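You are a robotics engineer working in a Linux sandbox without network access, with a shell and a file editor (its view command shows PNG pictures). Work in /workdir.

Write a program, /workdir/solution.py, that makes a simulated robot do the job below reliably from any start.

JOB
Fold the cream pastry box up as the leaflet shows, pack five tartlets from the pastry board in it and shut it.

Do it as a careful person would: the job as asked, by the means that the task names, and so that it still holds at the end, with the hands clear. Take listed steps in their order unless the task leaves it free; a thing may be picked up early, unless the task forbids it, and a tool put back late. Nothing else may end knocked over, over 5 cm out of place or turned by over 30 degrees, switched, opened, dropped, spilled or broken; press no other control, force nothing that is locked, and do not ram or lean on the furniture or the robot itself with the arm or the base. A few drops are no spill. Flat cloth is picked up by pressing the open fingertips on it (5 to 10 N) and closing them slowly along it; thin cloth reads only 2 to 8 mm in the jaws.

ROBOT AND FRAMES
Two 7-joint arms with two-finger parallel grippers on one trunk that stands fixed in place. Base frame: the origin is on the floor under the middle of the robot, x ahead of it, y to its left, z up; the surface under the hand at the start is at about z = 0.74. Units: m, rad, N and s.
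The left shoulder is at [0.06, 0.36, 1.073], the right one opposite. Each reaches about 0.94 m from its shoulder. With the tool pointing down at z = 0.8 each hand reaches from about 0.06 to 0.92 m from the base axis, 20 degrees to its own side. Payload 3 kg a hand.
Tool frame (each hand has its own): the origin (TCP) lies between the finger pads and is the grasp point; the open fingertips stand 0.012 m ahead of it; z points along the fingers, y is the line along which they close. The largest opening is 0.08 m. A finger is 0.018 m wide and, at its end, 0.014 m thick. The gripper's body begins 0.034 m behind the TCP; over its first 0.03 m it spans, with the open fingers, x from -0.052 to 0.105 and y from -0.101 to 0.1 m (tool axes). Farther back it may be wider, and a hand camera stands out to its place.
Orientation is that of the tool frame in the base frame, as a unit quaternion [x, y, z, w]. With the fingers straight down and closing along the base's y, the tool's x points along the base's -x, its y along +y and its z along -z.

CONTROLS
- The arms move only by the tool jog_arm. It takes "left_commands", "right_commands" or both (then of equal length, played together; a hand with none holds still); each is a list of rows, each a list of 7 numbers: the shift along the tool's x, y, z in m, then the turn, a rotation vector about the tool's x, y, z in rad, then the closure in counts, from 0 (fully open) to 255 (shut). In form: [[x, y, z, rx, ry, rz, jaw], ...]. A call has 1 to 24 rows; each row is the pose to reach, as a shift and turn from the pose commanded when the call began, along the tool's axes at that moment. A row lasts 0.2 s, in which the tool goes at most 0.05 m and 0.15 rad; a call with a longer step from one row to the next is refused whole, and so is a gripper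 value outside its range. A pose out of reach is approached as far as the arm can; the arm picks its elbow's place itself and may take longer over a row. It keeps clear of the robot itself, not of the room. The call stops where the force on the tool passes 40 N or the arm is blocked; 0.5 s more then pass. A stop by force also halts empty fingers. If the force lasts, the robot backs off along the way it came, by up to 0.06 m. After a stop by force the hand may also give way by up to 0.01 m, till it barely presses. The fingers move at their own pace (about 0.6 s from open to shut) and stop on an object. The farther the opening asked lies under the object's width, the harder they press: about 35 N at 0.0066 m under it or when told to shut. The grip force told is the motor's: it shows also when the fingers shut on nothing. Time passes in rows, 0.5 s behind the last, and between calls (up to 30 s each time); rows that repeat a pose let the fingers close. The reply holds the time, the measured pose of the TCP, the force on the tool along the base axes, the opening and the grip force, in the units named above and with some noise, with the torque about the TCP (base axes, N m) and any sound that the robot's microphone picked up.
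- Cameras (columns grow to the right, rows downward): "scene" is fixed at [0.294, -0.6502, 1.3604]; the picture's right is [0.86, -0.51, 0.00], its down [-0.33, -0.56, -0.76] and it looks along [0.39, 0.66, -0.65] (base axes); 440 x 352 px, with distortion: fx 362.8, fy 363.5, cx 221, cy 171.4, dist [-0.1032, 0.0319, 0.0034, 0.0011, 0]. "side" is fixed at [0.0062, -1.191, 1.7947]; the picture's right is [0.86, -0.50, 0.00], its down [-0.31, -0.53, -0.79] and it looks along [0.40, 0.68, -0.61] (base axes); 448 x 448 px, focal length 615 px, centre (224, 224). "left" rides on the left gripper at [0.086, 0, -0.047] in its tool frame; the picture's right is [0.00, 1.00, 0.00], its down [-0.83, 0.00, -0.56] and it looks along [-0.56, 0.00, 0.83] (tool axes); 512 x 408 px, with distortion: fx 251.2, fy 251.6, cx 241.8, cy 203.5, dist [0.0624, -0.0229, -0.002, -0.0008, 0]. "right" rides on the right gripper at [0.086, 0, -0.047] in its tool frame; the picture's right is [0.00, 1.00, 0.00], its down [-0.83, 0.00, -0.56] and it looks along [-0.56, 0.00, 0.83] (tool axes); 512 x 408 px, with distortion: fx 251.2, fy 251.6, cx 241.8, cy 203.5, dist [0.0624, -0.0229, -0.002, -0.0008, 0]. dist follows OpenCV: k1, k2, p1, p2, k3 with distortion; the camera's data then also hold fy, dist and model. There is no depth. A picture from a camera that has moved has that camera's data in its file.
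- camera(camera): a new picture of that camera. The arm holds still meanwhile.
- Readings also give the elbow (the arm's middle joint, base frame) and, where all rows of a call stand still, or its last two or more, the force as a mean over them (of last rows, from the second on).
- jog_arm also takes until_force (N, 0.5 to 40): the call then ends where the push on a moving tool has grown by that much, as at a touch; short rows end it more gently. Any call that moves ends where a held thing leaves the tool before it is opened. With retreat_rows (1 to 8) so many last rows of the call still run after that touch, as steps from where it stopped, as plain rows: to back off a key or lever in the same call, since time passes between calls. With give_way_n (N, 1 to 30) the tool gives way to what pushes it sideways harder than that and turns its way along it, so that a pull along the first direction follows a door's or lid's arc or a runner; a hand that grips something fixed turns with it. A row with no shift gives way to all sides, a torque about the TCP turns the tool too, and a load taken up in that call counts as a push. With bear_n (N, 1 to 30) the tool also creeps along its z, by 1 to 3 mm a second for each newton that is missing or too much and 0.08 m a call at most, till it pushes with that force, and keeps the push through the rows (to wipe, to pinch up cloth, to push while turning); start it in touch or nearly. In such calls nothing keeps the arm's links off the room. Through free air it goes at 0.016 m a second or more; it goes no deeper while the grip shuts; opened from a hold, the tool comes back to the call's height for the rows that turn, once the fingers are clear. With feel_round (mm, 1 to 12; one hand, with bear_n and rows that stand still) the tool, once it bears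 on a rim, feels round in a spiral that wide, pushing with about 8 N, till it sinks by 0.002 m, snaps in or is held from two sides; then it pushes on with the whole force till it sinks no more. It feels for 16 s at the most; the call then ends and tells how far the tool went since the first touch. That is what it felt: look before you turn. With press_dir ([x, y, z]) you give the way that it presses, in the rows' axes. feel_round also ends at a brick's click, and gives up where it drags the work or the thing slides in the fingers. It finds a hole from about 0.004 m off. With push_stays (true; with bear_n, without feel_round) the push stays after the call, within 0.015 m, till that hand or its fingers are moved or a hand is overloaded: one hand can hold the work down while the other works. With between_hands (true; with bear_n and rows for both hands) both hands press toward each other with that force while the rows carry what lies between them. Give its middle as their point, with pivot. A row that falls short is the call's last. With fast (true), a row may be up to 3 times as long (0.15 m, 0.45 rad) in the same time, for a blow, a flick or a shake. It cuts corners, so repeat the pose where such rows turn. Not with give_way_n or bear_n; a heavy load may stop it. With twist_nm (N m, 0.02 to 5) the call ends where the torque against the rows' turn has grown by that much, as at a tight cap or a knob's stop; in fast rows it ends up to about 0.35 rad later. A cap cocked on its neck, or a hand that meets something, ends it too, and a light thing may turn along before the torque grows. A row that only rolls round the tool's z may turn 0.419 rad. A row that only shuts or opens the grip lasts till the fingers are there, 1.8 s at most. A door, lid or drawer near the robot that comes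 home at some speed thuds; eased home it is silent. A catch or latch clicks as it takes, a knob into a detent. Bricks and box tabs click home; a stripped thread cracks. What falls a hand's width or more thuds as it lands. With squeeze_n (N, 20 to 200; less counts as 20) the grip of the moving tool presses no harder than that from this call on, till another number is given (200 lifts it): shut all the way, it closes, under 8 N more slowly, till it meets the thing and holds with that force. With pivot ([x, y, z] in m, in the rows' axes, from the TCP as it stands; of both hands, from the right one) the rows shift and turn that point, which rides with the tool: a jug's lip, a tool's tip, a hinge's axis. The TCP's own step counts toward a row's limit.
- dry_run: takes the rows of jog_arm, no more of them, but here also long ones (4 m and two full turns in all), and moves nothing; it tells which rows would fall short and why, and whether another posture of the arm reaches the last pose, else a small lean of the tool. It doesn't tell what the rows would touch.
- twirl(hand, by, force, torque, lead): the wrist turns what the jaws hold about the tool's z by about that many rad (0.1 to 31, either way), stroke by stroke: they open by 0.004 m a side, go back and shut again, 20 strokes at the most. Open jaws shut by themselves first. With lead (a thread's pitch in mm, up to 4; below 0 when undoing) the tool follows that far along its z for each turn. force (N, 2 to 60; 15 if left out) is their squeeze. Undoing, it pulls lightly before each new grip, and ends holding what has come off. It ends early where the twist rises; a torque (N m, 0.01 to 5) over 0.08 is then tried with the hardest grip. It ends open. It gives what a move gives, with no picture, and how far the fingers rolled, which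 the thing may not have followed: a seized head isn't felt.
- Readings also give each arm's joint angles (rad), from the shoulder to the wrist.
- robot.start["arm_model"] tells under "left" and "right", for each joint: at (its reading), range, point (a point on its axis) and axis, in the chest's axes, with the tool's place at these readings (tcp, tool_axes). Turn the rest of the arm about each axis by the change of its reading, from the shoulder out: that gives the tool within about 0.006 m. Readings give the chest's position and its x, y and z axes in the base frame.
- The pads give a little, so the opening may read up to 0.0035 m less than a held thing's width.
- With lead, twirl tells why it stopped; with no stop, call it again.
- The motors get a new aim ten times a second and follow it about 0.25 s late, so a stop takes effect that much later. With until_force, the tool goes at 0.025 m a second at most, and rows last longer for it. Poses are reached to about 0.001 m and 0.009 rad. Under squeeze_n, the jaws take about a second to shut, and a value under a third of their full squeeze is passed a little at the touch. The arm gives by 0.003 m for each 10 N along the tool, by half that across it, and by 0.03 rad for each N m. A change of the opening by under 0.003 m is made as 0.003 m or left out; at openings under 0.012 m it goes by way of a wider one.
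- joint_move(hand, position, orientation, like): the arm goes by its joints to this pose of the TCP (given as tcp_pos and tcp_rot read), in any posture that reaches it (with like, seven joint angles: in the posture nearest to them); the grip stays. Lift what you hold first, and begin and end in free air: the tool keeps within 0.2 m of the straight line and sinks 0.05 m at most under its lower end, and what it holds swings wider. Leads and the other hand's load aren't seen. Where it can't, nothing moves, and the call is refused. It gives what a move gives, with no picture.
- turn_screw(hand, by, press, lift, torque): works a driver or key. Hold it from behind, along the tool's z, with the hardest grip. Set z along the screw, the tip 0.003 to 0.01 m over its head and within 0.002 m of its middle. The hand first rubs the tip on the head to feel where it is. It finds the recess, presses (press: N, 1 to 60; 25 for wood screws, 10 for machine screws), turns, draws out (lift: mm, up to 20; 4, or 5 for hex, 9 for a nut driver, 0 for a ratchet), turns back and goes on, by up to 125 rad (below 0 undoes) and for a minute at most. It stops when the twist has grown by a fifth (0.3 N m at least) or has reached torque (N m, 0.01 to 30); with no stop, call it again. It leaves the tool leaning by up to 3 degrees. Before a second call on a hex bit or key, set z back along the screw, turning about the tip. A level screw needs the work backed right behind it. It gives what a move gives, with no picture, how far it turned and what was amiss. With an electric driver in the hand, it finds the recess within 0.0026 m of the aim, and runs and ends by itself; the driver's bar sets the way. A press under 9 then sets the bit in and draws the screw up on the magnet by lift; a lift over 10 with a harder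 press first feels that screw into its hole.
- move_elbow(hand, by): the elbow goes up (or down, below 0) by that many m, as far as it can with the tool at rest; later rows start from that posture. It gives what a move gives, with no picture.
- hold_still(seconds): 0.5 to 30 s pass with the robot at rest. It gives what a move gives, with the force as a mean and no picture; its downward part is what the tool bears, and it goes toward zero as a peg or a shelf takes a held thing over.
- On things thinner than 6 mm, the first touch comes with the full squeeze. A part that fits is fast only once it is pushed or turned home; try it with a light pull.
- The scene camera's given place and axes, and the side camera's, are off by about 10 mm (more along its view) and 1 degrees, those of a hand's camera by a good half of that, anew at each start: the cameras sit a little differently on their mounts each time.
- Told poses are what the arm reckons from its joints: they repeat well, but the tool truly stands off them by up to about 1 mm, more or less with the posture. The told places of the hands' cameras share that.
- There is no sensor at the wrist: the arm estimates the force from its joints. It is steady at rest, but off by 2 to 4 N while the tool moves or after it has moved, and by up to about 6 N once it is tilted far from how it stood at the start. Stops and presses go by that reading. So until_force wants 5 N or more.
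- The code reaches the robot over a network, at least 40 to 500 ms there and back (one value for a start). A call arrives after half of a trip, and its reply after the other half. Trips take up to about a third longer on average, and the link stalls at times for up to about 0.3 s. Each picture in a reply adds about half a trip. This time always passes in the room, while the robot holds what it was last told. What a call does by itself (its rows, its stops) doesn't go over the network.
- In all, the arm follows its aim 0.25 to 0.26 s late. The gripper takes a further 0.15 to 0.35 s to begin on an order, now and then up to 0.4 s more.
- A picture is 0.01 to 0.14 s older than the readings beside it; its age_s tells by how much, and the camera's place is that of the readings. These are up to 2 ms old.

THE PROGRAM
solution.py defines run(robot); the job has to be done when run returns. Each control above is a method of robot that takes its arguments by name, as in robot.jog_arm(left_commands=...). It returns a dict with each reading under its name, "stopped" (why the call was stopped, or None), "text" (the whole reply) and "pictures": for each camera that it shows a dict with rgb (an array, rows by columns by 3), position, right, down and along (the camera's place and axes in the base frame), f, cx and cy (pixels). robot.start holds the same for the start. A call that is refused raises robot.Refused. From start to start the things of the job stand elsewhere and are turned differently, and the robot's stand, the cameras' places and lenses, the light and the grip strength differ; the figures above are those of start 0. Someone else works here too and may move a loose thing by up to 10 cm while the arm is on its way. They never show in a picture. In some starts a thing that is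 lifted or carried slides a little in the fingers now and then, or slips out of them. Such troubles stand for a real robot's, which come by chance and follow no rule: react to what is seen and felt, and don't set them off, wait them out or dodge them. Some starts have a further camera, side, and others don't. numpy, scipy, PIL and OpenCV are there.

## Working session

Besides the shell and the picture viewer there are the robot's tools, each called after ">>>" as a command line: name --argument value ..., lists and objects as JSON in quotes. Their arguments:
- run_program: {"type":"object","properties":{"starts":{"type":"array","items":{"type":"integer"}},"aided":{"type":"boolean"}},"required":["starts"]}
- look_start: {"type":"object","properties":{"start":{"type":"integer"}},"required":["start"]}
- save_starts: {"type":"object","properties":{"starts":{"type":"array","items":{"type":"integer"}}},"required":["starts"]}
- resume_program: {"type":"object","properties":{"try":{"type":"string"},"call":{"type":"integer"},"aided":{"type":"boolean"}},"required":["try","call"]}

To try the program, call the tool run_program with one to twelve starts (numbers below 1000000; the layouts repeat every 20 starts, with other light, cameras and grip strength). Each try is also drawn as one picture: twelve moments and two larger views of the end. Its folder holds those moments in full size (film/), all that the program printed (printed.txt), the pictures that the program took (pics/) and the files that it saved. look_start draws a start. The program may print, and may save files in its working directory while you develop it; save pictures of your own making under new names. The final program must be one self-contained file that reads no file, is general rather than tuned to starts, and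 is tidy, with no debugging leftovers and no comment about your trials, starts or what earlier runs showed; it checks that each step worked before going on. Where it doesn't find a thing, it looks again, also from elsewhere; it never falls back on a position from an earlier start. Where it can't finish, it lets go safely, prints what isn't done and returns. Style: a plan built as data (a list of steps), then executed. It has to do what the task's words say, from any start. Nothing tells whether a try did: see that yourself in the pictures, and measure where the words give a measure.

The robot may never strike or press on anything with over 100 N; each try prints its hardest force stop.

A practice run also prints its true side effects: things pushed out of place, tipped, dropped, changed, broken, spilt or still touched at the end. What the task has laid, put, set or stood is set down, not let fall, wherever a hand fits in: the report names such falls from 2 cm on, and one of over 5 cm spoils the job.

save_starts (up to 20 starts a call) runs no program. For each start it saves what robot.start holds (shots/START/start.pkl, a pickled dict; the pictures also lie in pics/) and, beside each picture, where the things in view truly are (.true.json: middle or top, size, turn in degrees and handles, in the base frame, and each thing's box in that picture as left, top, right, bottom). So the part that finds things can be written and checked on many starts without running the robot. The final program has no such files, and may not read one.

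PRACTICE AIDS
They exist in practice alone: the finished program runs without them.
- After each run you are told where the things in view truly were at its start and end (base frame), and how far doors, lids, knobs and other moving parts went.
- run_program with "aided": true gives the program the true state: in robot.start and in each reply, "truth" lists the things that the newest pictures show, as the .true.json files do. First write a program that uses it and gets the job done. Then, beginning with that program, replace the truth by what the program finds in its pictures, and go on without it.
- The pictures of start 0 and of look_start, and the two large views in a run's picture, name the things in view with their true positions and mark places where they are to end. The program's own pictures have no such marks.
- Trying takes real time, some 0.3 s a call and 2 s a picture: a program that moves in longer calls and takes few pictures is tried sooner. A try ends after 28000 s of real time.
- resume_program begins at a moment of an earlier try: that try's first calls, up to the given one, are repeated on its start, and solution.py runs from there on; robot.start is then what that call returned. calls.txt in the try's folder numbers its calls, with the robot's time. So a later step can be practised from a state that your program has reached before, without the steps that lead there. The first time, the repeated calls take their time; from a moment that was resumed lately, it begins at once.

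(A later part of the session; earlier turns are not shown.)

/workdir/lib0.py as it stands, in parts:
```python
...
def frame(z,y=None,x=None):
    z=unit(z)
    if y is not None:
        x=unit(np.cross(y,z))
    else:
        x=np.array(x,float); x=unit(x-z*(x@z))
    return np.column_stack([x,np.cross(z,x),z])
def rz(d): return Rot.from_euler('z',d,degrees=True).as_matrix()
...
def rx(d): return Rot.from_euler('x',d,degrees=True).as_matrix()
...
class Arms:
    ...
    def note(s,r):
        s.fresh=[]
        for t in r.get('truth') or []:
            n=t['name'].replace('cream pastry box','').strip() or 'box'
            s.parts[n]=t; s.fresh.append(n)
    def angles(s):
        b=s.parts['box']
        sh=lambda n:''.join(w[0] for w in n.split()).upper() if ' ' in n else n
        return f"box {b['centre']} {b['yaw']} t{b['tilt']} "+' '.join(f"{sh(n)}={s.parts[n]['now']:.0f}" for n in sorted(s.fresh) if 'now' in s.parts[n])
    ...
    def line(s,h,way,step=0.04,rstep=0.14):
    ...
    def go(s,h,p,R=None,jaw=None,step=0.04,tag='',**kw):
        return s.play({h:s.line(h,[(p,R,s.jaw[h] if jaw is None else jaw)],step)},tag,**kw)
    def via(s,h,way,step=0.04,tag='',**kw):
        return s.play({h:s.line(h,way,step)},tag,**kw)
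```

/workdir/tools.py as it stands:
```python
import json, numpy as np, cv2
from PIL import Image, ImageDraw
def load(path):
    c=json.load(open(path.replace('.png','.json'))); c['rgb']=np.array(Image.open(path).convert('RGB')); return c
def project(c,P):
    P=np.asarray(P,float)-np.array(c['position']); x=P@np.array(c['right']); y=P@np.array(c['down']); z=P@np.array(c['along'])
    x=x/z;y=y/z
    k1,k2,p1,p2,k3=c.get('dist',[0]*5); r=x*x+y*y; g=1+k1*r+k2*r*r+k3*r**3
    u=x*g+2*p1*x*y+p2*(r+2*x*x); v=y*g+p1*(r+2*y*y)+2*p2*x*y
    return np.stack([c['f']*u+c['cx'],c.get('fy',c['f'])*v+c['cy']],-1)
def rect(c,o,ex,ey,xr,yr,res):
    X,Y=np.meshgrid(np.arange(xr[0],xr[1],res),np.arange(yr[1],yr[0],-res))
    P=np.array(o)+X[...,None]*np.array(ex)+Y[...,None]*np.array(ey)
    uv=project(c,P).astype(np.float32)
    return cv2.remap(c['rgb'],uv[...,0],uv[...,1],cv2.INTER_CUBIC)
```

>>> run_program --starts '[0]' --aided true

```text
start 0: the program ran to its end; ended at 37 s after 26 calls; force stops 0; side effects: none; picture: runs/003_start0/film.png
truly, at the start (base frame, m): cream pastry box middle [0.665, -0.058, 0.741], turned 169.0 degrees; tartlet middle [0.637, 0.191, 0.761], turned -83.0 degrees; cream pastry box inside top [0.665, -0.059, 0.743], turned 169.0 degrees; tartlet middle [0.717, 0.164, 0.761], turned -58.0 degrees; tartlet middle [0.557, 0.217, 0.761], turned -108.0 degrees; tartlet middle [0.702, 0.253, 0.761], turned -8.0 degrees; tartlet middle [0.622, 0.28, 0.761], turned -33.0 degrees; cream pastry box back wall middle [0.646, -0.154, 0.741], turned to -0.0 degrees (shut 90.0, open 0.0); cream pastry box right back ear middle [0.528, -0.131, 0.741], turned to 0.0 degrees (shut 90.0, open 0.0); cream pastry box right lid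 wing middle [0.52, -0.228, 0.741], turned to 0.0 degrees (shut 90.0, open 0.0); cream pastry box lid middle [0.629, -0.246, 0.741], turned to 0.0 degrees (shut 90.0, open 0.0); cream pastry box right side middle [0.546, -0.035, 0.741], turned to 0.0 degrees (shut 90.0, open 0.0); cream pastry box lid flap middle [0.612, -0.333, 0.741], turned to 0.0 degrees (shut 90.0, open 0.0); cream pastry box left back ear middle [0.765, -0.176, 0.741], turned to 0.0 degrees (shut 90.0, open 0.0); cream pastry box left lid wing middle [0.736, -0.269, 0.741], turned to 0.0 degrees (shut 90.0, open 0.0); cream pastry box left side middle [0.783, -0.081, 0.741], turned to 0.0 degrees (shut 90.0, open 0.0)
truly, at the end (base frame, m): cream pastry box middle [0.661, -0.086, 0.741], turned 166.0 degrees; tartlet middle [0.645, 0.159, 0.761], turned -85.0 degrees; cream pastry box inside top [0.661, -0.088, 0.743], turned 166.0 degrees; tartlet middle [0.725, 0.128, 0.761], turned -56.0 degrees; tartlet middle [0.565, 0.187, 0.761], turned -109.0 degrees; tartlet middle [0.711, 0.22, 0.761], turned -10.0 degrees; tartlet middle [0.635, 0.233, 0.761], turned -36.0 degrees; cream pastry box left side middle [0.778, -0.115, 0.742], turned to 0.0 degrees (shut 90.0, open 0.0); cream pastry box front wall middle [0.685, 0.009, 0.742], turned to 0.0 degrees (shut 90.0, open 0.0); cream pastry box back wall middle [0.637, -0.181, 0.742], turned to 0.0 degrees (shut 90.0, open 0.0); cream pastry box wall top middle [0.692, 0.036, 0.742], turned to 0.0 degrees (shut 90.0, open 0.0); cream pastry box left front ear middle [0.802, -0.018, 0.742], turned to 0.0 degrees (shut 90.0, open 0.0); cream pastry box left back ear middle [0.754, -0.21, 0.742], turned to 0.0 degrees (shut 90.0, open 0.0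); cream pastry box right side middle [0.544, -0.057, 0.741], turned to -0.0 degrees (shut 90.0, open 0.0); cream pastry box inner wall middle [0.698, 0.062, 0.742], turned to 0.0 degrees (shut 90.0, open 0.0); cream pastry box right front ear middle [0.569, 0.04, 0.741], turned to -0.0 degrees (shut 90.0, open 0.0)
truly, parts that move: cream pastry box back wall turns from 90 (shut) to 0 (open) degrees: -0 at the start, -0 to -0 on the way, 0 at the end; cream pastry box right back ear turns from 90 (shut) to 0 (open) degrees: 0 at the start, 0 to 0 on the way, 0 at the end; cream pastry box right lid wing turns from 90 (shut) to 0 (open) degrees: 0 at the start, 0 to 0 on the way, 0 at the end; cream pastry box lid turns from 90 (shut) to 0 (open) degrees: 0 at the start, 0 to 0 on the way, 0 at the end; cream pastry box right side turns from 90 (shut) to 0 (open) degrees: 0 at the start, 0 to 0 on the way, -0 at the end; cream pastry box lid flap turns from 90 (shut) to 0 (open) degrees: 0 at the start, 0 to 0 on the way, 0 at the end; cream pastry box left back ear turns from 90 (shut) to 0 (open) degrees: 0 at the start, 0 to 0 on the way, 0 at the end; cream pastry box left lid wing turns from 90 (shut) to 0 (open) degrees: 0 at the start, 0 to 0 on the way, 0 at the end
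IW=0 LS=0 RBE=0 RFE=0 RS=-0 WT=0 the left wrist leant on something, up to 4 N hardest press of base, trunk or arm so far: 38 N stops so far: 2
[29.5]  l:[0.6069, 0.0922, 0.9316] e[ 6.9 59.3 36.4] 2.2 F[-1.0, 1.5, -1.2] g0.08  | box [0.661, -0.086, 0.741] 166.0 t0 BW=0 FW=0 IW=0 LS=0 RBE=0 RFE=-0 RS=-0 WT=0 the left wrist leant on something, up to 35 N hardest press of base, trunk or arm so far: 38 N stops so far: 3 stopped in row 2 (left hand): the arm was blocked (hand on something outside); the commanded pose is now the measured one
[33.9]  l:[0.5007, 0.3492, 1.0504] e[ 0.7 -0.8  0.4] 0.3 F[0.0, 0.3, -0.6] g0.08  | box [0.661, -0.086, 0.741] 166.0 t0 BW=0 FW=0 IW=0 LFE=0 LS=0 RBE=0 RFE=-0 RS=-0 WT=0 hardest press of base, trunk or arm so far: 38 N stops so far: 3
[36.1]  r:[0.691, -0.095, 1.0057] e[-13.8   5.   -7.2] 4.2 F[-1.9, 0.1, 1.2] g0.0174  | box [0.661, -0.086, 0.741] 166.0 t0 BW=0 FW=0 IW=0 LBE=0 LFE=0 LS=0 RBE=0 RS=-0 WT=0 right hand out of reach, approached as far as the arm can: row 5 (row 5: the arm is stretched; short by 0.016 m and 0.07 rad) hardest press of base, trunk or arm so far: 38 N stops so far: 3
[36.9]  r:[0.69, -0.0898, 0.995] e[-14.8 -89.8 132.1] 3.9 F[-1.0, 0.7, 0.9] g0.0174  | box [0.661, -0.086, 0.741] 166.0 t0 BW=0 FW=0 IW=0 LBE=0 LFE=0 LS=0 RFE=-0 RS=-0 WT=0 right hand out of reach, approached as far as the arm can: row 1 (row 1: the arm is stretched; short by 0.023 m and 0.017 rad) hardest press of base, trunk or arm so far: 38 N stops so far: 3
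time_s: 36.9
left_tcp_pos: [0.501, 0.349, 1.0503]
left_tcp_rot: [0.002, 1.0, -0.001, -0.003]
left_ft_force: [-1.2, -0.4, -1.0]
left_torque: [-0.05, -0.18, -0.09]
left_finger_gap: 0.08
left_gripper_force: 0.2
left_joint angles: [-0.03, -0.293, 0.051, 2.445, 0.021, 0.997, 0.005]
left_elbow: [0.0471, 0.3549, 1.3991]
right_tcp_pos: [0.69, -0.0898, 0.995]
right_tcp_rot: [0.0, 0.965, 0.0, -0.261]
right_ft_force: [-1.0, 0.7, 0.9]
right_torque: [-0.09, -0.24, -0.05]
right_finger_gap: 0.0174
right_gripper_force: 0.0
right_joint angles: [0.304, 1.162, 0.159, 0.391, 0.063, 2.084, 0.421]
right_elbow: [0.3639, -0.2512, 1.1241]
right hand out of reach, approached as far as the arm can: row 1 (row 1: the arm is stretched; short by 0.023 m and 0.017 rad)
right joints allow a turn about the tool's z of: [1.745, -4.189]
chest position: [0.0003, 0.0, 1.0731]
chest axes: [[1.0, 0.0, -0.0002], [0.0, 1.0, -0.0001], [0.0002, 0.0001, 1.0]]
hardest press of base, trunk or arm so far: 38 N
stops so far: 3
```

```bash
cd /workdir; ls runs/003_start0/pics/*.png; cut -c1-420 runs/003_start0/printed.txt | head -19;  python3 -c "
from PIL import Image
import numpy as np,glob
fs=sorted(glob.glob('runs/003_start0/pics/*left.png'))[1:]
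ims=[np.array(Image.open(f).convert('RGB').rotate(180)) for f in fs]
ims+= [ims[0]*0]*(9-len(ims))
Image.fromarray(np.vstack([np.hstack(ims[i*3:i*3+3]) for i in range(3)])).save('tmp/a.png')
"
```

```text
runs/003_start0/pics/000_left.png
runs/003_start0/pics/000_right.png
runs/003_start0/pics/000_scene.png
runs/003_start0/pics/000_side.png
runs/003_start0/pics/005_left.png
runs/003_start0/pics/008_left.png
runs/003_start0/pics/012_left.png
runs/003_start0/pics/016_left.png
runs/003_start0/pics/019_left.png
runs/003_start0/pics/023_left.png
runs/003_start0/pics/028_left.png
[1.9]  r:[0.5996, -0.0503, 0.9501] e[-0.4 -0.3  0.1] 0.4 F[-0.3, -0.1, 1.0] g0.0  | box [0.665, -0.058, 0.741] 169.0 t0 BW=-0 FW=-0 IW=0 LS=0 RBE=0 RFE=-0 RLW=0 RS=0 WT=-0
[2.8]  r:[0.5996, -0.0501, 0.9499] e[-0.4 -0.1 -0.1] 0.4 F[-0.4, -0.1, 0.8] g0.0  | box [0.665, -0.058, 0.741] 169.0 t0 BW=-0 FW=-0 IW=0 LS=0 RBE=0 RFE=-0 RLW=0 RS=0 WT=-0
[7.0]  l:[0.5997, 0.1336, 0.9356] e[-0.3  0.7  0.4] 0.2 F[-0.2, 0.8, -0.9] g0.08  | box [0.665, -0.058, 0.741] 169.0 t0 BW=-0 FW=-0 IW=0 LS=0 RBE=0 RFE=-0 RS=0 WT=-0
[9.4]  r:[0.6002, -0.0503, 0.9495] e[ 0.2 -0.3 -0.5] 0.1 F[-1.4, 0.0, 0.9] g0.0  | box [0.665, -0.058, 0.741] 169.0 t0 BW=-0 FW=-0 IW=0 LS=0 RBE=0 RFE=-0 RS=0 WT=-0
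[10.2]  l:[0.5995, 0.1332, 0.9355] e[-0.5  0.3  0.3] 0.3 F[0.0, 1.1, -0.7] g0.08  | box [0.665, -0.058, 0.741] 169.0 t0 BW=-0 FW=-0 IW=0 LS=0 RBE=0 RFE=-0 RS=0 WT=-0
[11.9]  r:[0.5998, -0.0498, 0.9502] e[-0.2  0.2  0.2] 0.2 F[-0.7, 0.6, 1.2] g0.0  | box [0.665, -0.058, 0.741] 169.0 t0 BW=-0 FW=-0 IW=0 LS=0 RBE=0 RFE=-0 RS=0 WT=-0
[12.7]  l:[0.5994, 0.1332, 0.9355] e[-0.6  0.3  0.3] 0.3 F[0.0, 1.5, -0.9] g0.08  | box [0.665, -0.058, 0.741] 169.0 t0 BW=-0 FW=-0 IW=0 LS=0 RBE=0 RFE=-0 RS=0 WT=-0
[18.1]  r:[0.5997, -0.0499, 0.95] e[-0.3  0.1  0. ] 0.3 F[0.5, 1.4, 1.8] g0.0  | box [0.665, -0.058, 0.741] 169.0 t0 BW=-0 FW=-0 IW=0 LS=0 RBE=0 RFE=-0 RS=0 WT=-0
[19.0]  l:[0.5995, 0.1332, 0.9355] e[-0.5  0.3  0.3] 0.3 F[0.5, 2.4, -1.0] g0.08  | box [0.665, -0.058, 0.741] 169.0 t0 BW=-0 FW=-0 IW=0 LS=0 RBE=0 RFE=-0 RS=0 WT=-0
[20.8]  r:[0.5999, -0.05, 0.95] e[-0.1  0.   0. ] 0.0 F[0.4, 1.2, 1.6] g0.08  | box [0.665, -0.058, 0.741] 169.0 t0 BW=-0 FW=-0 IW=0 LS=0 RBE=0 RFE=-0 RS=0 WT=-0
[21.6]  r:[0.5999, -0.05, 0.95] e[-0.1  0.   0. ] 0.0 F[0.4, 1.2, 1.7] g0.08  | box [0.665, -0.058, 0.741] 169.0 t0 BW=-0 FW=-0 IW=0 LS=0 RBE=0 RFE=-0 RS=0 WT=-0
[23.3]  r:[0.5999, -0.05, 0.95] e[-0.1  0.   0. ] 0.0 F[0.4, 1.1, 1.6] g0.0174  | box [0.665, -0.058, 0.741] 169.0 t0 BW=-0 FW=-0 IW=0 LS=0 RBE=0 RFE=-0 RS=0 WT=-0
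[24.4]  l:[0.6037, 0.1007, 0.9328] e[ 3.7 97.8 37.6] 1.5 F[-1.6, 2.4, 0.0] g0.08  | box [0.663, -0.075, 0.742] 167.0 t0 BW=0 FW=-0 IW=0 LS=0 RBE=0 RFE=0 RS=-0 WT=0 the left wrist leant on something, up to 40 N hardest press of base, trunk or arm so far: 38 N stops so far: 1 stopped in row 3 (left hand): the arm was blocked (hand on something outside); the commanded pose is now the measured one
[25.5]  l:[0.6034, 0.1021, 0.9325] e[  3.4 -30.8  37.3] 1.7 F[-0.9, 3.2, 0.5] g0.08  | box [0.663, -0.075, 0.742] 167.0 t0 BW=0 FW=-0 IW=0 LS=0 RBE=0 RFE=0 RS=-0 WT=0 the left wrist leant on something, up to 25 N hardest press of base, trunk or arm so far: 38 N stops so far: 2 stopped in row 2 (left hand): the arm was blocked; the commanded pose is now the measured one
[28.5]  r:[0.5997, -0.05, 0.9497] e[-0.3  0.  -0.3] 0.2 F[1.1, 0.0, 2.1] g0.0174  | box [0.663, -0.075, 0.742] 167.0 t0 BW=0 FW=-0 IW=0 LS=0 RBE=0 RFE=0 RS=-0 WT=0 the left wrist leant on something, up to 4 N hardest press of base, trunk or arm so far: 38 N stops so far: 2
[29.5]  l:[0.6069, 0.0922, 0.9316] e[ 6.9 59.3 36.4] 2.2 F[-1.0, 1.5, -1.2] g0.08  | box [0.661, -0.086, 0.741] 166.0 t0 BW=0 FW=0 IW=0 LS=0 RBE=0 RFE=-0 RS=-0 WT=0 the left wrist leant on something, up to 35 N hardest press of base, trunk or arm so far: 38 N stops so far: 3 stopped in row 2 (left hand): the arm was blocked (hand on something outside); the commanded pose is now the measured one
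[33.9]  l:[0.5007, 0.3492, 1.0504] e[ 0.7 -0.8  0.4] 0.3 F[0.0, 0.3, -0.6] g0.08  | box [0.661, -0.086, 0.741] 166.0 t0 BW=0 FW=0 IW=0 LFE=0 LS=0 RBE=0 RFE=-0 RS=-0 WT=0 hardest press of base, trunk or arm so far: 38 N stops so far: 3
[36.1]  r:[0.691, -0.095, 1.0057] e[-13.8   5.   -7.2] 4.2 F[-1.9, 0.1, 1.2] g0.0174  | box [0.661, -0.086, 0.741] 166.0 t0 BW=0 FW=0 IW=0 LBE=0 LFE=0 LS=0 RBE=0 RS=-0 WT=0 right hand out of reach, approached as far as the arm can: row 5 (row 5: the arm is stretched; short by 0.016 m and 0.07 rad) hardest press of base, trunk or arm so far: 38 N stops so far: 3
[36.9]  r:[0.69, -0.0898, 0.995] e[-14.8 -89.8 132.1] 3.9 F[-1.0, 0.7, 0.9] g0.0174  | box [0.661, -0.086, 0.741] 166.0 t0 BW=0 FW=0 IW=0 LBE=0 LFE=0 LS=0 RFE=-0 RS=-0 WT=0 right hand out of reach, approached as far as the arm can: row 1 (row 1: the arm is stretched; short by 0.023 m and 0.017 rad) hardest press of base, trunk or arm so far: 38 N stops so far: 3
```

View /workdir/tmp/a.png

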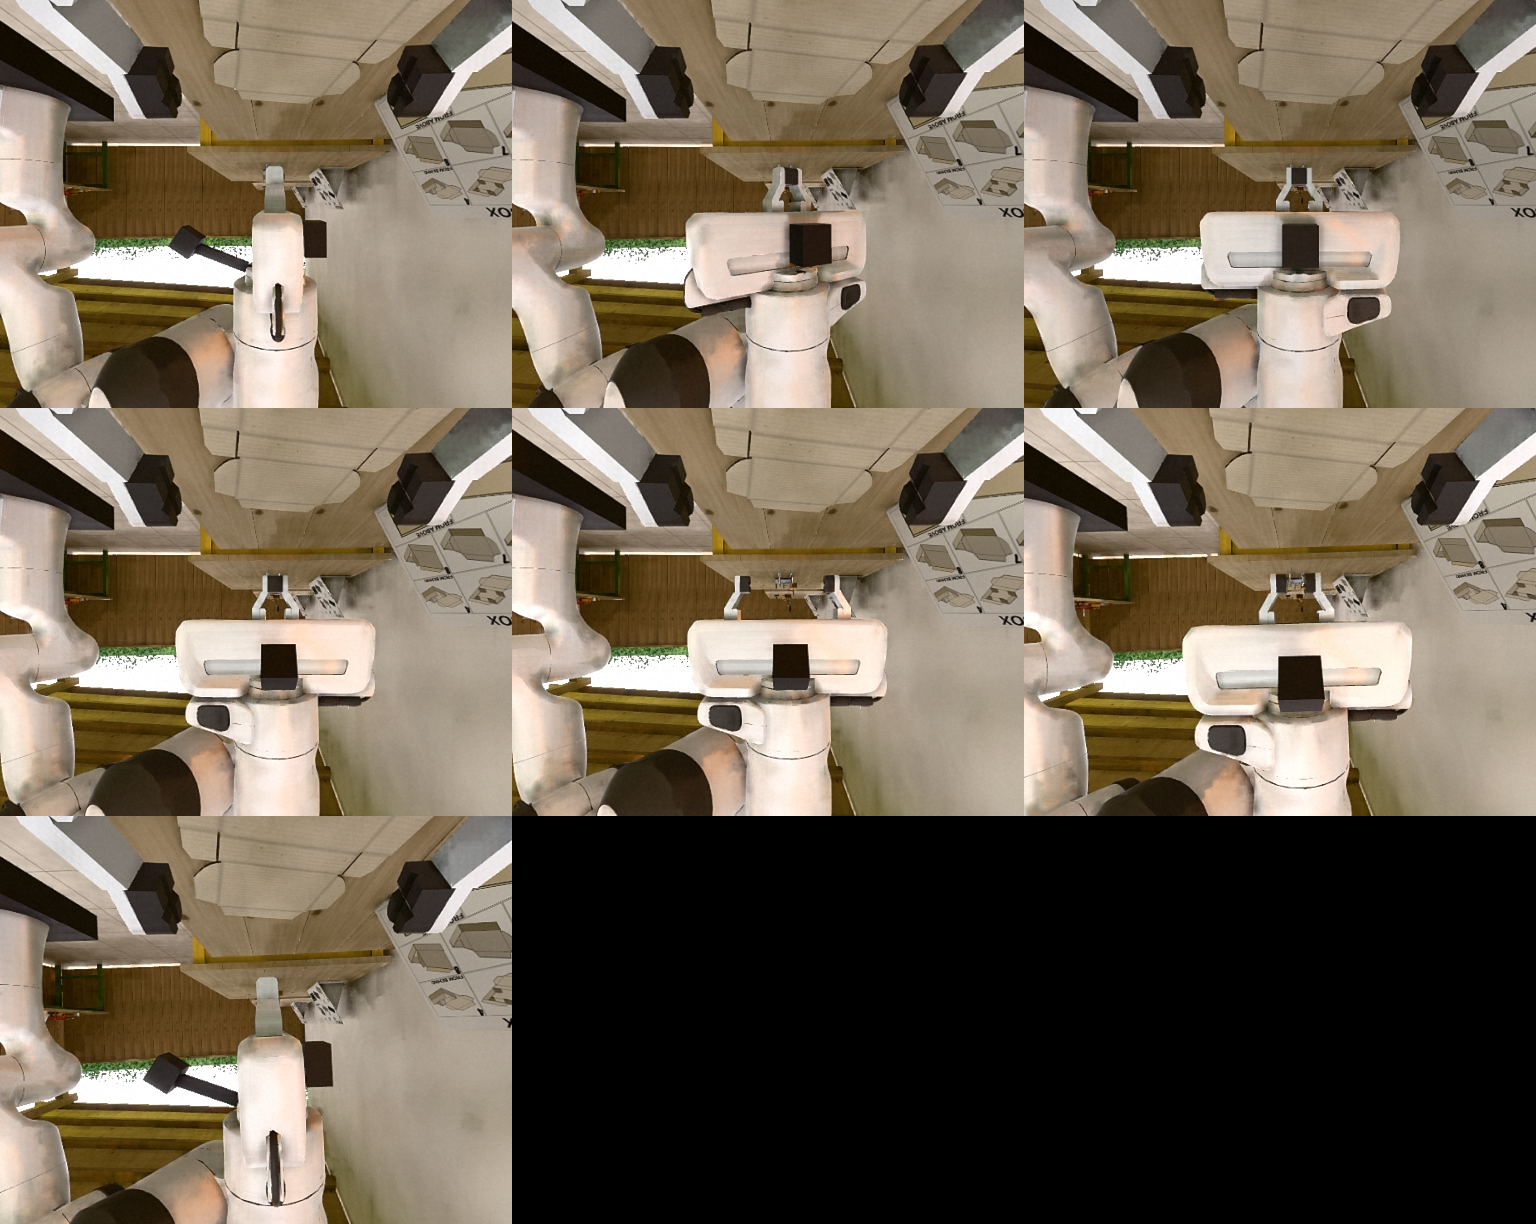

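```bash
cd /workdir; cat >> tools.py <<'E'
def grid(a,xr,yr,res,step=20):
    im=Image.fromarray(a); d=ImageDraw.Draw(im); k=1/res/1000
    for x in range(int(np.ceil(xr[0]*1000/step))*step,int(xr[1]*1000),step):
        u=(x-xr[0]*1000)*k; d.line([(u,0),(u,im.height)],fill=(0,0,255) if x==0 else (120,160,255)); d.text((u+2,2),str(x),fill=(255,0,0))
    for y in range(int(np.ceil(yr[0]*1000/step))*step,int(yr[1]*1000),step):
        v=(yr[1]*1000-y)*k; d.line([(0,v),(im.width,v)],fill=(0,0,255) if y==0 else (120,160,255)); d.text((2,v+2),str(y),fill=(255,0,0))
    return np.array(im)
E
python3 - <<'E'
from tools import *
o=[0.5997,-0.05,0.95]
xr=(-0.12,0.12);yr=(-0.03,0.2);res=0.0004
a=grid(rect(load('runs/003_start0/pics/028_left.png'),o,[-1,0,0],[0,0,1],xr,yr,res),xr,yr,res)
b=grid(rect(load('runs/003_start0/pics/023_left.png'),o,[1,0,0],[0,0,1],xr,yr,res),xr,yr,res)
xr=(-0.06,0.06);yr=(-0.025,0.045);res=0.0002
c=grid(rect(load('runs/003_start0/pics/028_left.png'),o,[-1,0,0],[0,0,1],xr,yr,res),xr,yr,res,10)
d=grid(rect(load('runs/003_start0/pics/023_left.png'),o,[1,0,0],[0,0,1],xr,yr,res),xr,yr,res,10)
Image.fromarray(np.vstack([np.hstack([a,b]),np.hstack([c,d])])).save('tmp/a.png')
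E
```

```text
(no output)
```

View /workdir/tmp/a.png

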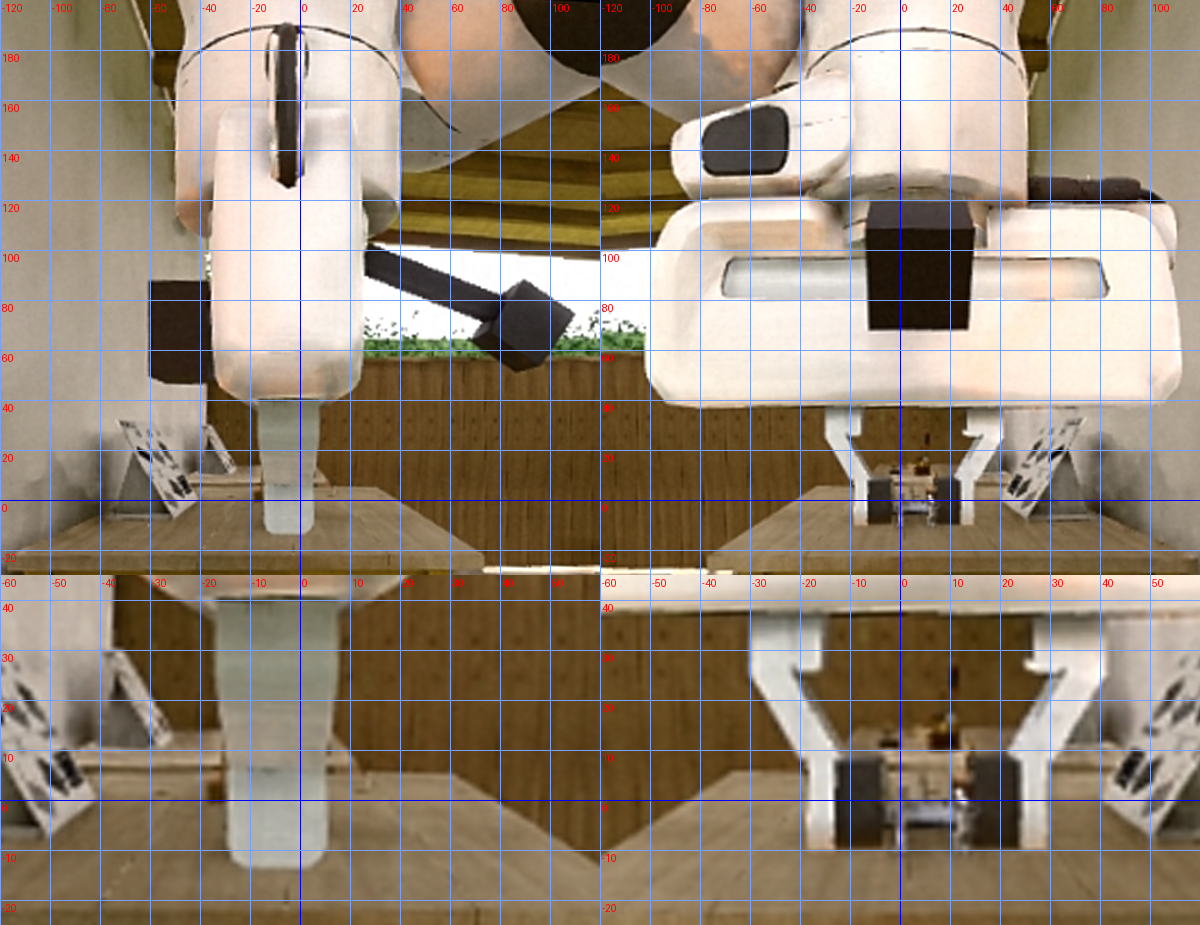

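```bash
cd /workdir; for g in egl osmesa; do MUJOCO_GL=$g timeout 60 python3 -c "
import mujoco
m=mujoco.MjModel.from_xml_string('<mujoco><worldbody><geom size=\"1\"/></worldbody></mujoco>');d=mujoco.MjData(m)
r=mujoco.Renderer(m,100,100);mujoco.mj_forward(m,d);r.update_scene(d);print('$g ok',r.render().mean())" 2>&1 | tail -1; done
python3 - <<'E'
import pickle,numpy as np
from tools import *
# top-down mosaics of layouts
ims=[]
for s in range(20):
    d=pickle.load(open(f'shots/{s}/start.pkl','rb'))
    c=d['pictures']['side']
    a=rect(c,[0,0,0.74],[0,-1,0],[1,0,0],(-0.6,0.7),(0.3,1.25),0.003)
    a=grid(a,(-0.6,0.7),(0.3,1.25),0.003,200)
    ims.append(a)
Image.fromarray(np.vstack([np.hstack(ims[i*4:i*4+4]) for i in range(5)])).save('tmp/a.png')
E
```

```text
AttributeError: 'NoneType' object has no attribute 'eglQueryString'
AttributeError: 'NoneType' object has no attribute 'glGetError'
```

View /workdir/tmp/a.png

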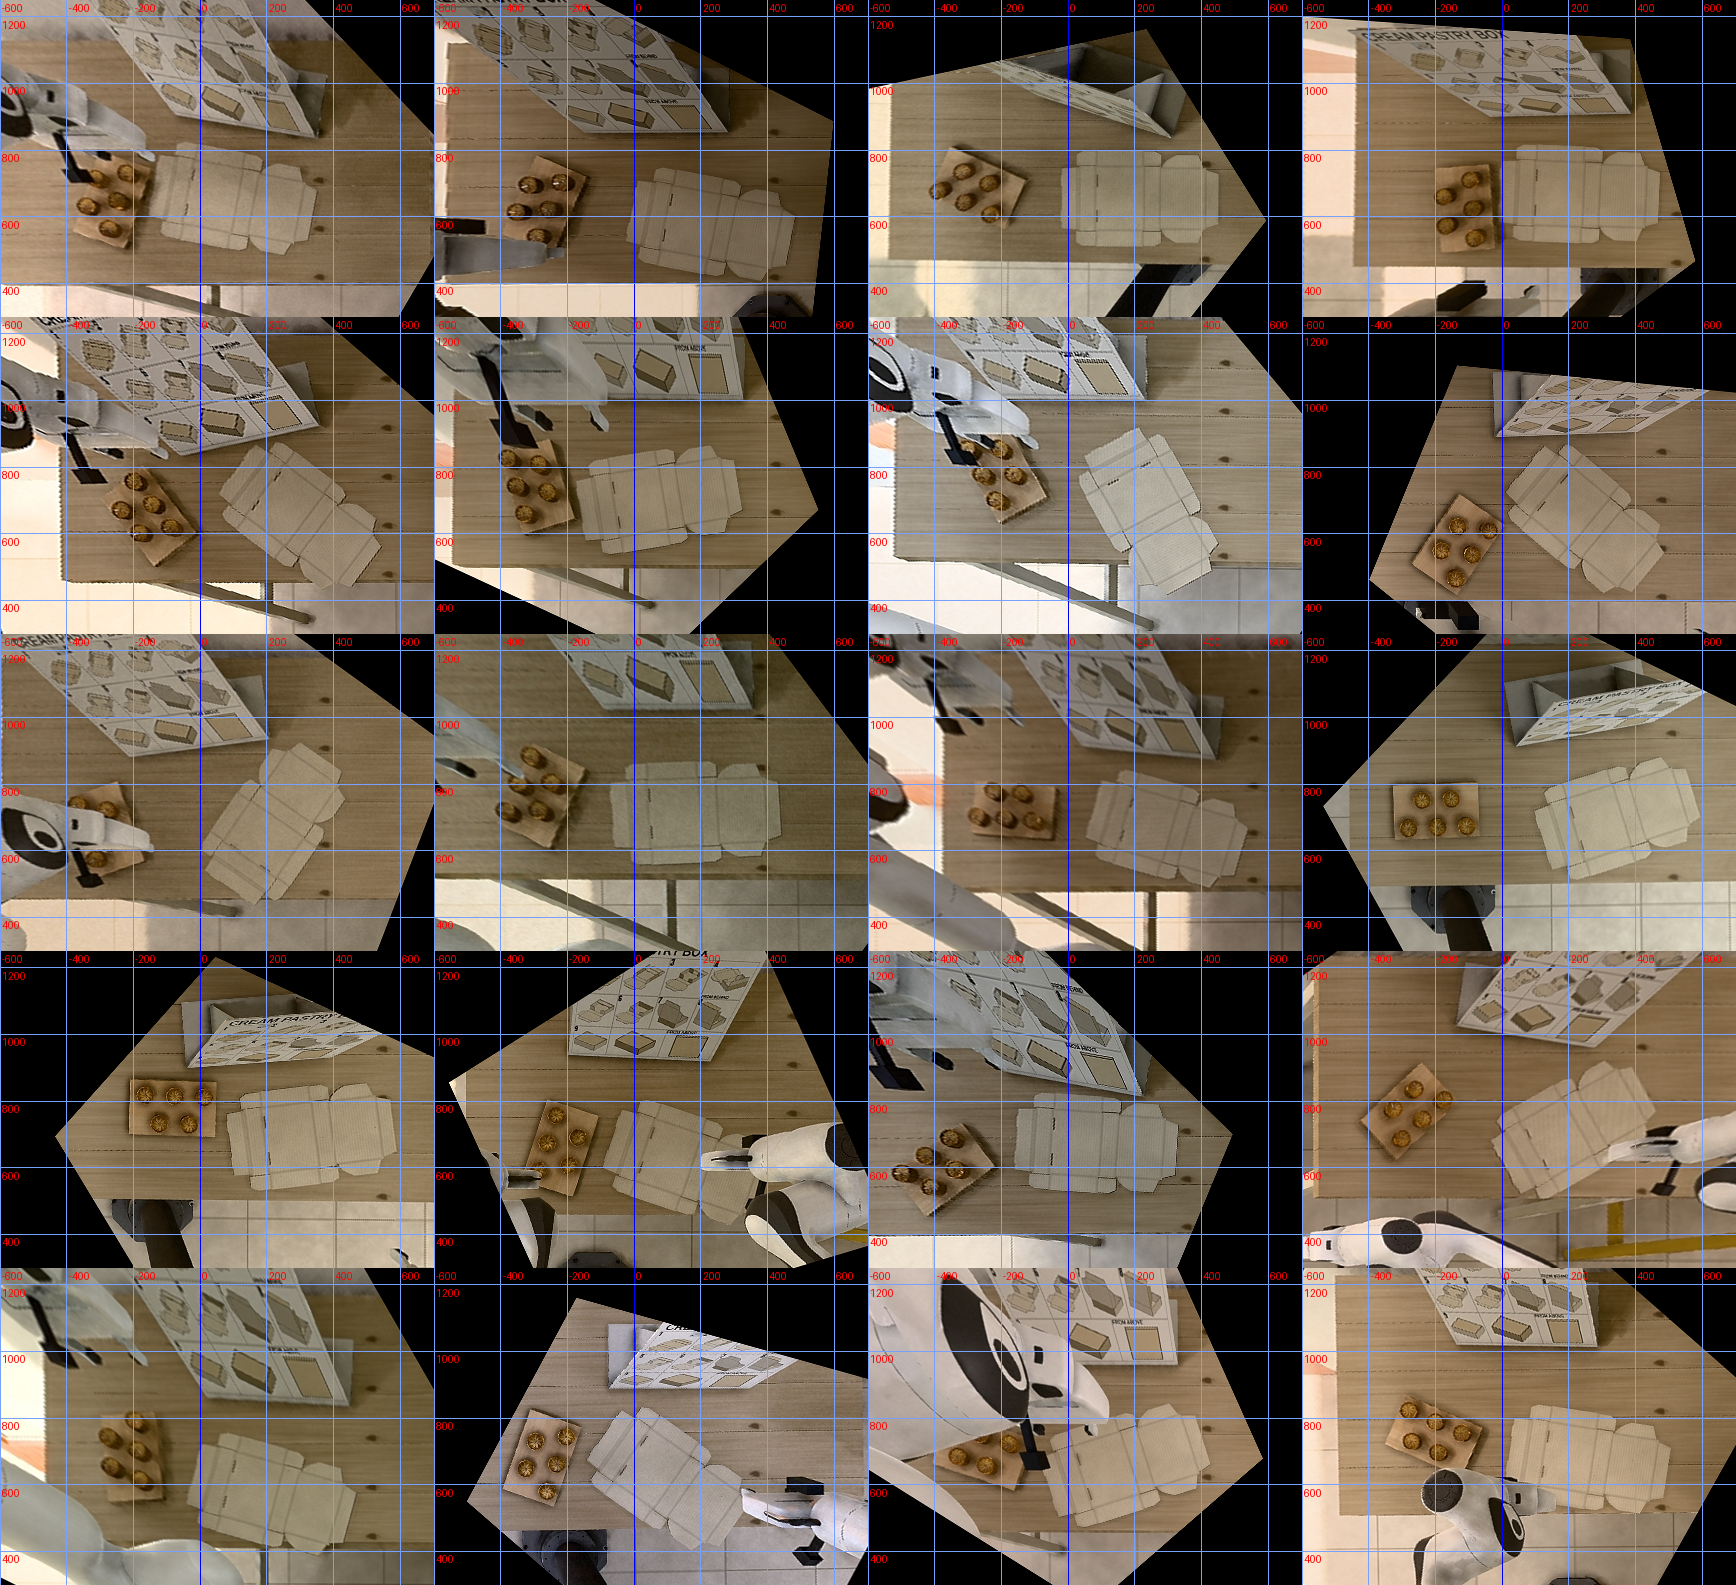

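```bash
cd /workdir; cat > kin.py <<'E'
"""Offline arm model (panda DH, left arm mirrored) with capsule clearance."""
import numpy as np
from scipy.spatial.transform import Rotation as Rot
LO=np.array([-2.862,-1.728,-2.862,0.105,-2.862,-0.576,-3.648]);HI=np.array([2.862,1.728,2.862,3.037,2.862,3.124,2.077])
M=np.diag([1.,-1,1])
def _T(a,d,al,th):
    ca,sa,c,s=np.cos(al),np.sin(al),np.cos(th),np.sin(th)
    return np.array([[c,-s,0,a],[s*ca,c*ca,-sa,-d*sa],[s*sa,c*sa,ca,d*ca],[0,0,0,1]])
h=np.pi/2
DH=[(0,0,0),(0,0,-h),(0,.316,h),(.0825,0,h),(-.0825,.384,-h),(0,0,h),(.088,0,h)]
SG=np.array([1,1,1,-1,1,-1,1.]);OF=np.array([0,0,0,0,0,np.pi,np.pi/4])
def chain(q):
    T=np.eye(4);T[:3,3]=[.06,-.36,1.073];out=[]
    for (a,d,al),t in zip(DH,q*SG+OF):
        T=T@_T(a,d,al,t);out.append(T)
    out.append(T@_T(0,.207,0,-np.pi/4+np.pi))
    return out
def mir(hand,p,R):
    return (p,R) if hand=='right' else (M@p,M@R@M)
def fk(hand,q):
    T=chain(np.array(q))[-1];return mir(hand,T[:3,3],T[:3,:3])
HOME=np.array([0.25,0.1,0.1,2.08,0,0.96,0.37])
def ik(hand,p,R,q0=None,it=200,pull=0.02):
    p,R=mir(hand,np.array(p,float),R)
    if q0 is None:
        q=HOME.copy(); az=np.arctan2(p[1]+.36,p[0]-.06); q[0]=az*0.75;q[2]=az*0.25
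        cam=np.arctan2(R[1,0],R[0,0]); q[6]=(az-(cam-np.pi)+3.9)%(2*np.pi)-3.9
    else: q=np.array(q0,float)
    for i in range(it):
        C=chain(q);T=C[-1]
        e=np.r_[p-T[:3,3],0.3*Rot.from_matrix(R@T[:3,:3].T).as_rotvec()]
        if np.linalg.norm(e)<2e-5:break
        J=np.array([np.r_[np.cross(c[:3,2],T[:3,3]-c[:3,3]),0.3*c[:3,2]]*s for c,s in zip(C[:7],SG)]).T
        n=np.linalg.norm(e);e=e*min(1,0.05/n)
        q=np.clip(q+J.T@np.linalg.solve(J@J.T+2e-4*np.eye(6),e),LO,HI)
    return q,np.linalg.norm(e)
CAPS=[(2,(0,0,-.22),(0,0,-.07),.06),(3,(0,0,-.06),(0,0,.06),.06),(4,(0,0,-.31),(0,0,-.21),.06),(4,(0,.08,-.2),(0,.08,-.06),.03),(4,(0,.075,0),(0,.08,0),.05),
 (5,(0,0,-.07),(0,0,.01),.05),(5,(.088,0,0),(0,0,0),.048),(6,(0,0,-.04),(0,0,.065),.046),(7,(0,.06,-.125),(0,-.06,-.125),.03),
 (7,(0,.08,-.06),(0,-.08,-.06),.028),(7,(0,.08,-.085),(0,-.08,-.085),.028),(7,(-.035,0,-.058),(-.035,0,-.06),.024),(7,(.09,0,-.064),(.03,0,-.09),.018),(7,(0,0,-.03),(0,0,0),.016)]
NAMES=['upper','elbow','fore','bar','barend','l6','l6b','l7','btn','hand','hand2','block','cam','fing']
def caps(hand,q):
    C=chain(np.array(q));A=[];B=[]
    for i,a,b,r in CAPS:
        T=C[i];A.append(T[:3,:3]@a+T[:3,3]);B.append(T[:3,:3]@b+T[:3,3])
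    A,B=np.array(A),np.array(B)
    if hand=='left':A=A@M;B=B@M
    return A,B,np.array([c[3] for c in CAPS])
def clearance(ql,qr,skip_fing=True):
    t=np.linspace(0,1,9)[None,:,None]
    A,B,r=caps('left',ql);P=A[:,None]+(B-A)[:,None]*t
    A,B,r2=caps('right',qr);Q=A[:,None]+(B-A)[:,None]*t
    D=np.linalg.norm(P[:,None,:,None]-Q[None,:,None,:],axis=-1).min((2,3))-r[:,None]-r2[None]
    if skip_fing:D[-1,-1]=1
    i,j=np.unravel_index(D.argmin(),D.shape);return D[i,j],NAMES[i],NAMES[j]
def lowest(hand,q):
    A,B,r=caps(hand,q);z=(np.minimum(A[:,2],B[:,2])-r)[:-1];return z.min(),NAMES[z.argmin()]
if __name__=='__main__':
    print(fk('right',[0.265,0.101,0.098,2.086,-0.012,0.956,0.37]));print(fk('left',[-0.021,-0.161,-0.003,2.239,-0.002,1.065,-0.024]))
    print(fk('right',[0.304,1.162,0.159,0.391,0.063,2.084,0.421]))
E
python3 kin.py; python3 - <<'E'
import sys; sys.path.insert(0,'.')
from kin import *
from lib0 import *
B=rz(169);o=np.array([0.665,-0.058,0.74])
W=lambda x,y,z:o+B@np.array([x,y,z])/1000
for tilt in (20,30,40):
  for xs in (155,110,75):
    RL=B@rx(tilt)@frame([0,0,-1],x=[0,1,0]); pl=W(-20,-40,3)-RL[:,2]*0.012
    RR=B@frame([0,0,-1],x=[1,0,0]); pr=W(xs,35,0 if xs>150 else 30)-RR[:,2]*0.012
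    ql,e1=ik('left',pl,RL);qr,e2=ik('right',pr,RR)
    print(tilt,xs,np.round(RL[:,2],2),np.round(ql,2),round(e1,4),round(e2,4),clearance(ql,qr),lowest('left',ql))
    RL=B@rx(tilt)@frame([0,0,-1],x=[-1,0,0]); pl=W(-20,-40,3)-RL[:,2]*0.012
    ql,e1=ik('left',pl,RL)
    print('    ',np.round(ql,2),round(e1,4),round(e2,4),clearance(ql,qr),lowest('left',ql))
E
```

```text
(array([ 0.58647449, -0.16126153,  1.01761117]), array([[-9.99999473e-01,  5.65646260e-04, -8.56368331e-04],
       [ 5.65866966e-04,  9.99999807e-01, -2.57502280e-04],
       [ 8.56222510e-04, -2.57986735e-04, -9.99999600e-01]]))
(array([0.55406667, 0.3721194 , 1.0766062 ]), array([[-0.99999846,  0.00101026, -0.0014372 ],
       [ 0.00100849,  0.99999873,  0.00123458],
       [ 0.00143845,  0.00123313, -0.99999821]]))
(array([ 0.68962738, -0.08994108,  0.99481345]), array([[-8.62940576e-01, -3.07177830e-04, -5.05305322e-01],
       [-6.89280150e-04,  9.99999600e-01,  5.69220409e-04],
       [ 5.05304945e-01,  8.39500316e-04, -8.62940443e-01]]))
20 155 [-0.07 -0.34 -0.94] [0.31 1.02 0.24 1.4  0.23 0.67 1.63] 0.0 0.0 (np.float64(0.017713877974815773), 'barend', 'l6b') (np.float64(0.7728078731667561), 'block')
     [ 0.31  1.02  0.24  1.4   0.23  0.67 -3.08] 0.0 0.0 (np.float64(0.0177138779748158), 'barend', 'l6b') (np.float64(0.7552963336978971), 'hand')
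20 110 [-0.07 -0.34 -0.94] [0.31 1.02 0.24 1.4  0.23 0.67 1.63] 0.0 0.0 (np.float64(-0.00863447520139278), 'barend', 'l6b') (np.float64(0.7728078731667561), 'block')
     [ 0.31  1.02  0.24  1.4   0.23  0.67 -3.08] 0.0 0.0 (np.float64(-0.008634475201392725), 'barend', 'l6b') (np.float64(0.7552963336978971), 'hand')
20 75 [-0.07 -0.34 -0.94] [0.31 1.02 0.24 1.4  0.23 0.67 1.63] 0.0 0.0 (np.float64(-0.02311595362456676), 'hand2', 'hand') (np.float64(0.7728078731667561), 'block')
     [ 0.31  1.02  0.24  1.4   0.23  0.67 -3.08] 0.0 0.0 (np.float64(-0.016786842744580865), 'barend', 'l6b') (np.float64(0.7552963336978971), 'hand')
30 155 [-0.1  -0.49 -0.87] [0.22 1.04 0.32 1.42 0.4  0.65 1.43] 0.0 0.0 (np.float64(0.04415005758016893), 'hand', 'hand') (np.float64(0.7621224041029276), 'block')
     [ 0.22  1.04  0.32  1.42  0.4   0.65 -3.28] 0.0 0.0 (np.float64(0.04774446042846042), 'barend', 'l6b') (np.float64(0.7373544153867512), 'hand')
30 110 [-0.1  -0.49 -0.87] [0.22 1.04 0.32 1.42 0.4  0.65 1.43] 0.0 0.0 (np.float64(0.011958888327865163), 'hand2', 'hand') (np.float64(0.7621224041029276), 'block')
     [ 0.22  1.04  0.32  1.42  0.4   0.65 -3.28] 0.0 0.0 (np.float64(0.020097899717782586), 'barend', 'btn') (np.float64(0.7373544153867512), 'hand')
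30 75 [-0.1  -0.49 -0.87] [0.22 1.04 0.32 1.42 0.4  0.65 1.43] 0.0 0.0 (np.float64(-0.0075929706805679745), 'hand2', 'hand') (np.float64(0.7621224041029276), 'block')
     [ 0.22  1.04  0.32  1.42  0.4   0.65 -3.28] 0.0 0.0 (np.float64(0.0065979351285563315), 'barend', 'btn') (np.float64(0.7373544153867512), 'hand')
40 155 [-0.12 -0.63 -0.77] [0.13 1.07 0.39 1.41 0.57 0.68 1.24] 0.0 0.0 (np.float64(0.048504918812620215), 'hand', 'hand') (np.float64(0.7501256681908766), 'block')
     [ 0.13  1.07  0.39  1.41  0.57  0.68 -3.47] 0.0 0.0 (np.float64(0.08265660743042406), 'barend', 'l6b') (np.float64(0.7187323091118434), 'hand')
40 110 [-0.12 -0.63 -0.77] [0.13 1.07 0.39 1.41 0.57 0.68 1.24] 0.0 0.0 (np.float64(0.022283239174736107), 'hand', 'hand') (np.float64(0.7501256681908766), 'block')
     [ 0.13  1.07  0.39  1.41  0.57  0.68 -3.47] 0.0 0.0 (np.float64(0.04606380912900927), 'l6', 'btn') (np.float64(0.7187323091118434), 'hand')
40 75 [-0.12 -0.63 -0.77] [0.13 1.07 0.39 1.41 0.57 0.68 1.24] 0.0 0.0 (np.float64(0.006071760445700607), 'hand', 'hand') (np.float64(0.7501256681908766), 'block')
     [ 0.13  1.07  0.39  1.41  0.57  0.68 -3.47] 0.0 0.0 (np.float64(0.03033173331416468), 'barend', 'btn') (np.float64(0.7187323091118434), 'hand')
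```

```bash
cd /workdir; cat lib0.py > solution.py; cat >> solution.py <<'E'
def run(robot):
    A=Arms(robot)
    b=A.parts['box']; B=rz(b['yaw']); o=np.array(b['centre'])*[1,1,0]+[0,0,0.74]
    W=lambda x,y,z:o+B@np.array([x,y,z])/1000
    RL=B@rx(38)@frame([0,0,-1],x=[0,1,0]); tip=lambda R,*a:W(*a)-R[:,2]*0.012
    RR=B@frame([0,0,-1],x=[1,0,0])
    A.go('right',tip(RR,165,45,60),RR,255)
    A.go('right',tip(RR,165,45,8),RR,255)
    r=A.go('right',tip(RR,165,45,-6),RR,until_force=5,step=0.002,tag='touch')
    r=robot.hold_still(seconds=0.6); print(r['text'])
    A.go('right',tip(RR,165,45,3),RR,255)
    A.go('left',tip(RL,-45,-50,150),RL,255)
    A.go('left',tip(RL,-45,-50,20),RL,255)
    r=A.go('left',tip(RL,-45,-50,0),RL,until_force=6,step=0.002,tag='hold')
    r=robot.hold_still(seconds=0.6); print(r['text'])
    A.cam('right')
    def arc(th,dr=0):
        t=np.radians(th); r=48+dr
        return tip(RR,96.5+r*np.cos(t)+9+1.5*np.sin(t),45,0.6+r*np.sin(t))
    A.go('right',tip(RR,158,45,0.6))
    A.go('right',arc(0,-1.5),step=0.002)
    for th in (10,20,40,60):
        A.via('right',[(arc(t,-1.5),) for t in np.linspace(th-(10 if th<=20 else 20),th,6)[1:]],tag=f'arc{th}')
    A.cam('right')
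    for th in (60,90,110,130):
        t=np.radians(th); p=tip(RR,96.5+48*np.cos(t)+9+1.5,45,48*np.sin(t)-(8 if th<=90 else 2))
        A.go('right',p,step=0.005,tag=f'push{th}')
        A.go('right',p,step=0.005,tag=f'push{th}')
        A.go('right',tip(RR,160,45,25),step=0.01,tag='release')
        r=robot.hold_still(seconds=3);A.note(r);print(A.angles())
        A.cam('right')
E
cat > show.sh <<'E'
#!/bin/bash
# print the newest run's output
d=${1:-$(ls -dt runs/*/ | head -1)}; echo $d; grep -v -E '^(chest|left_joint|right_joint|left_elbow|right_elbow|left_torque|right_torque|.*joints allow|.*gripper_force|.*tcp_rot|.*finger_gap)' $d/printed.txt | cut -c1-${W:-330}
E
chmod +x show.sh
```

```text
(no output)
```

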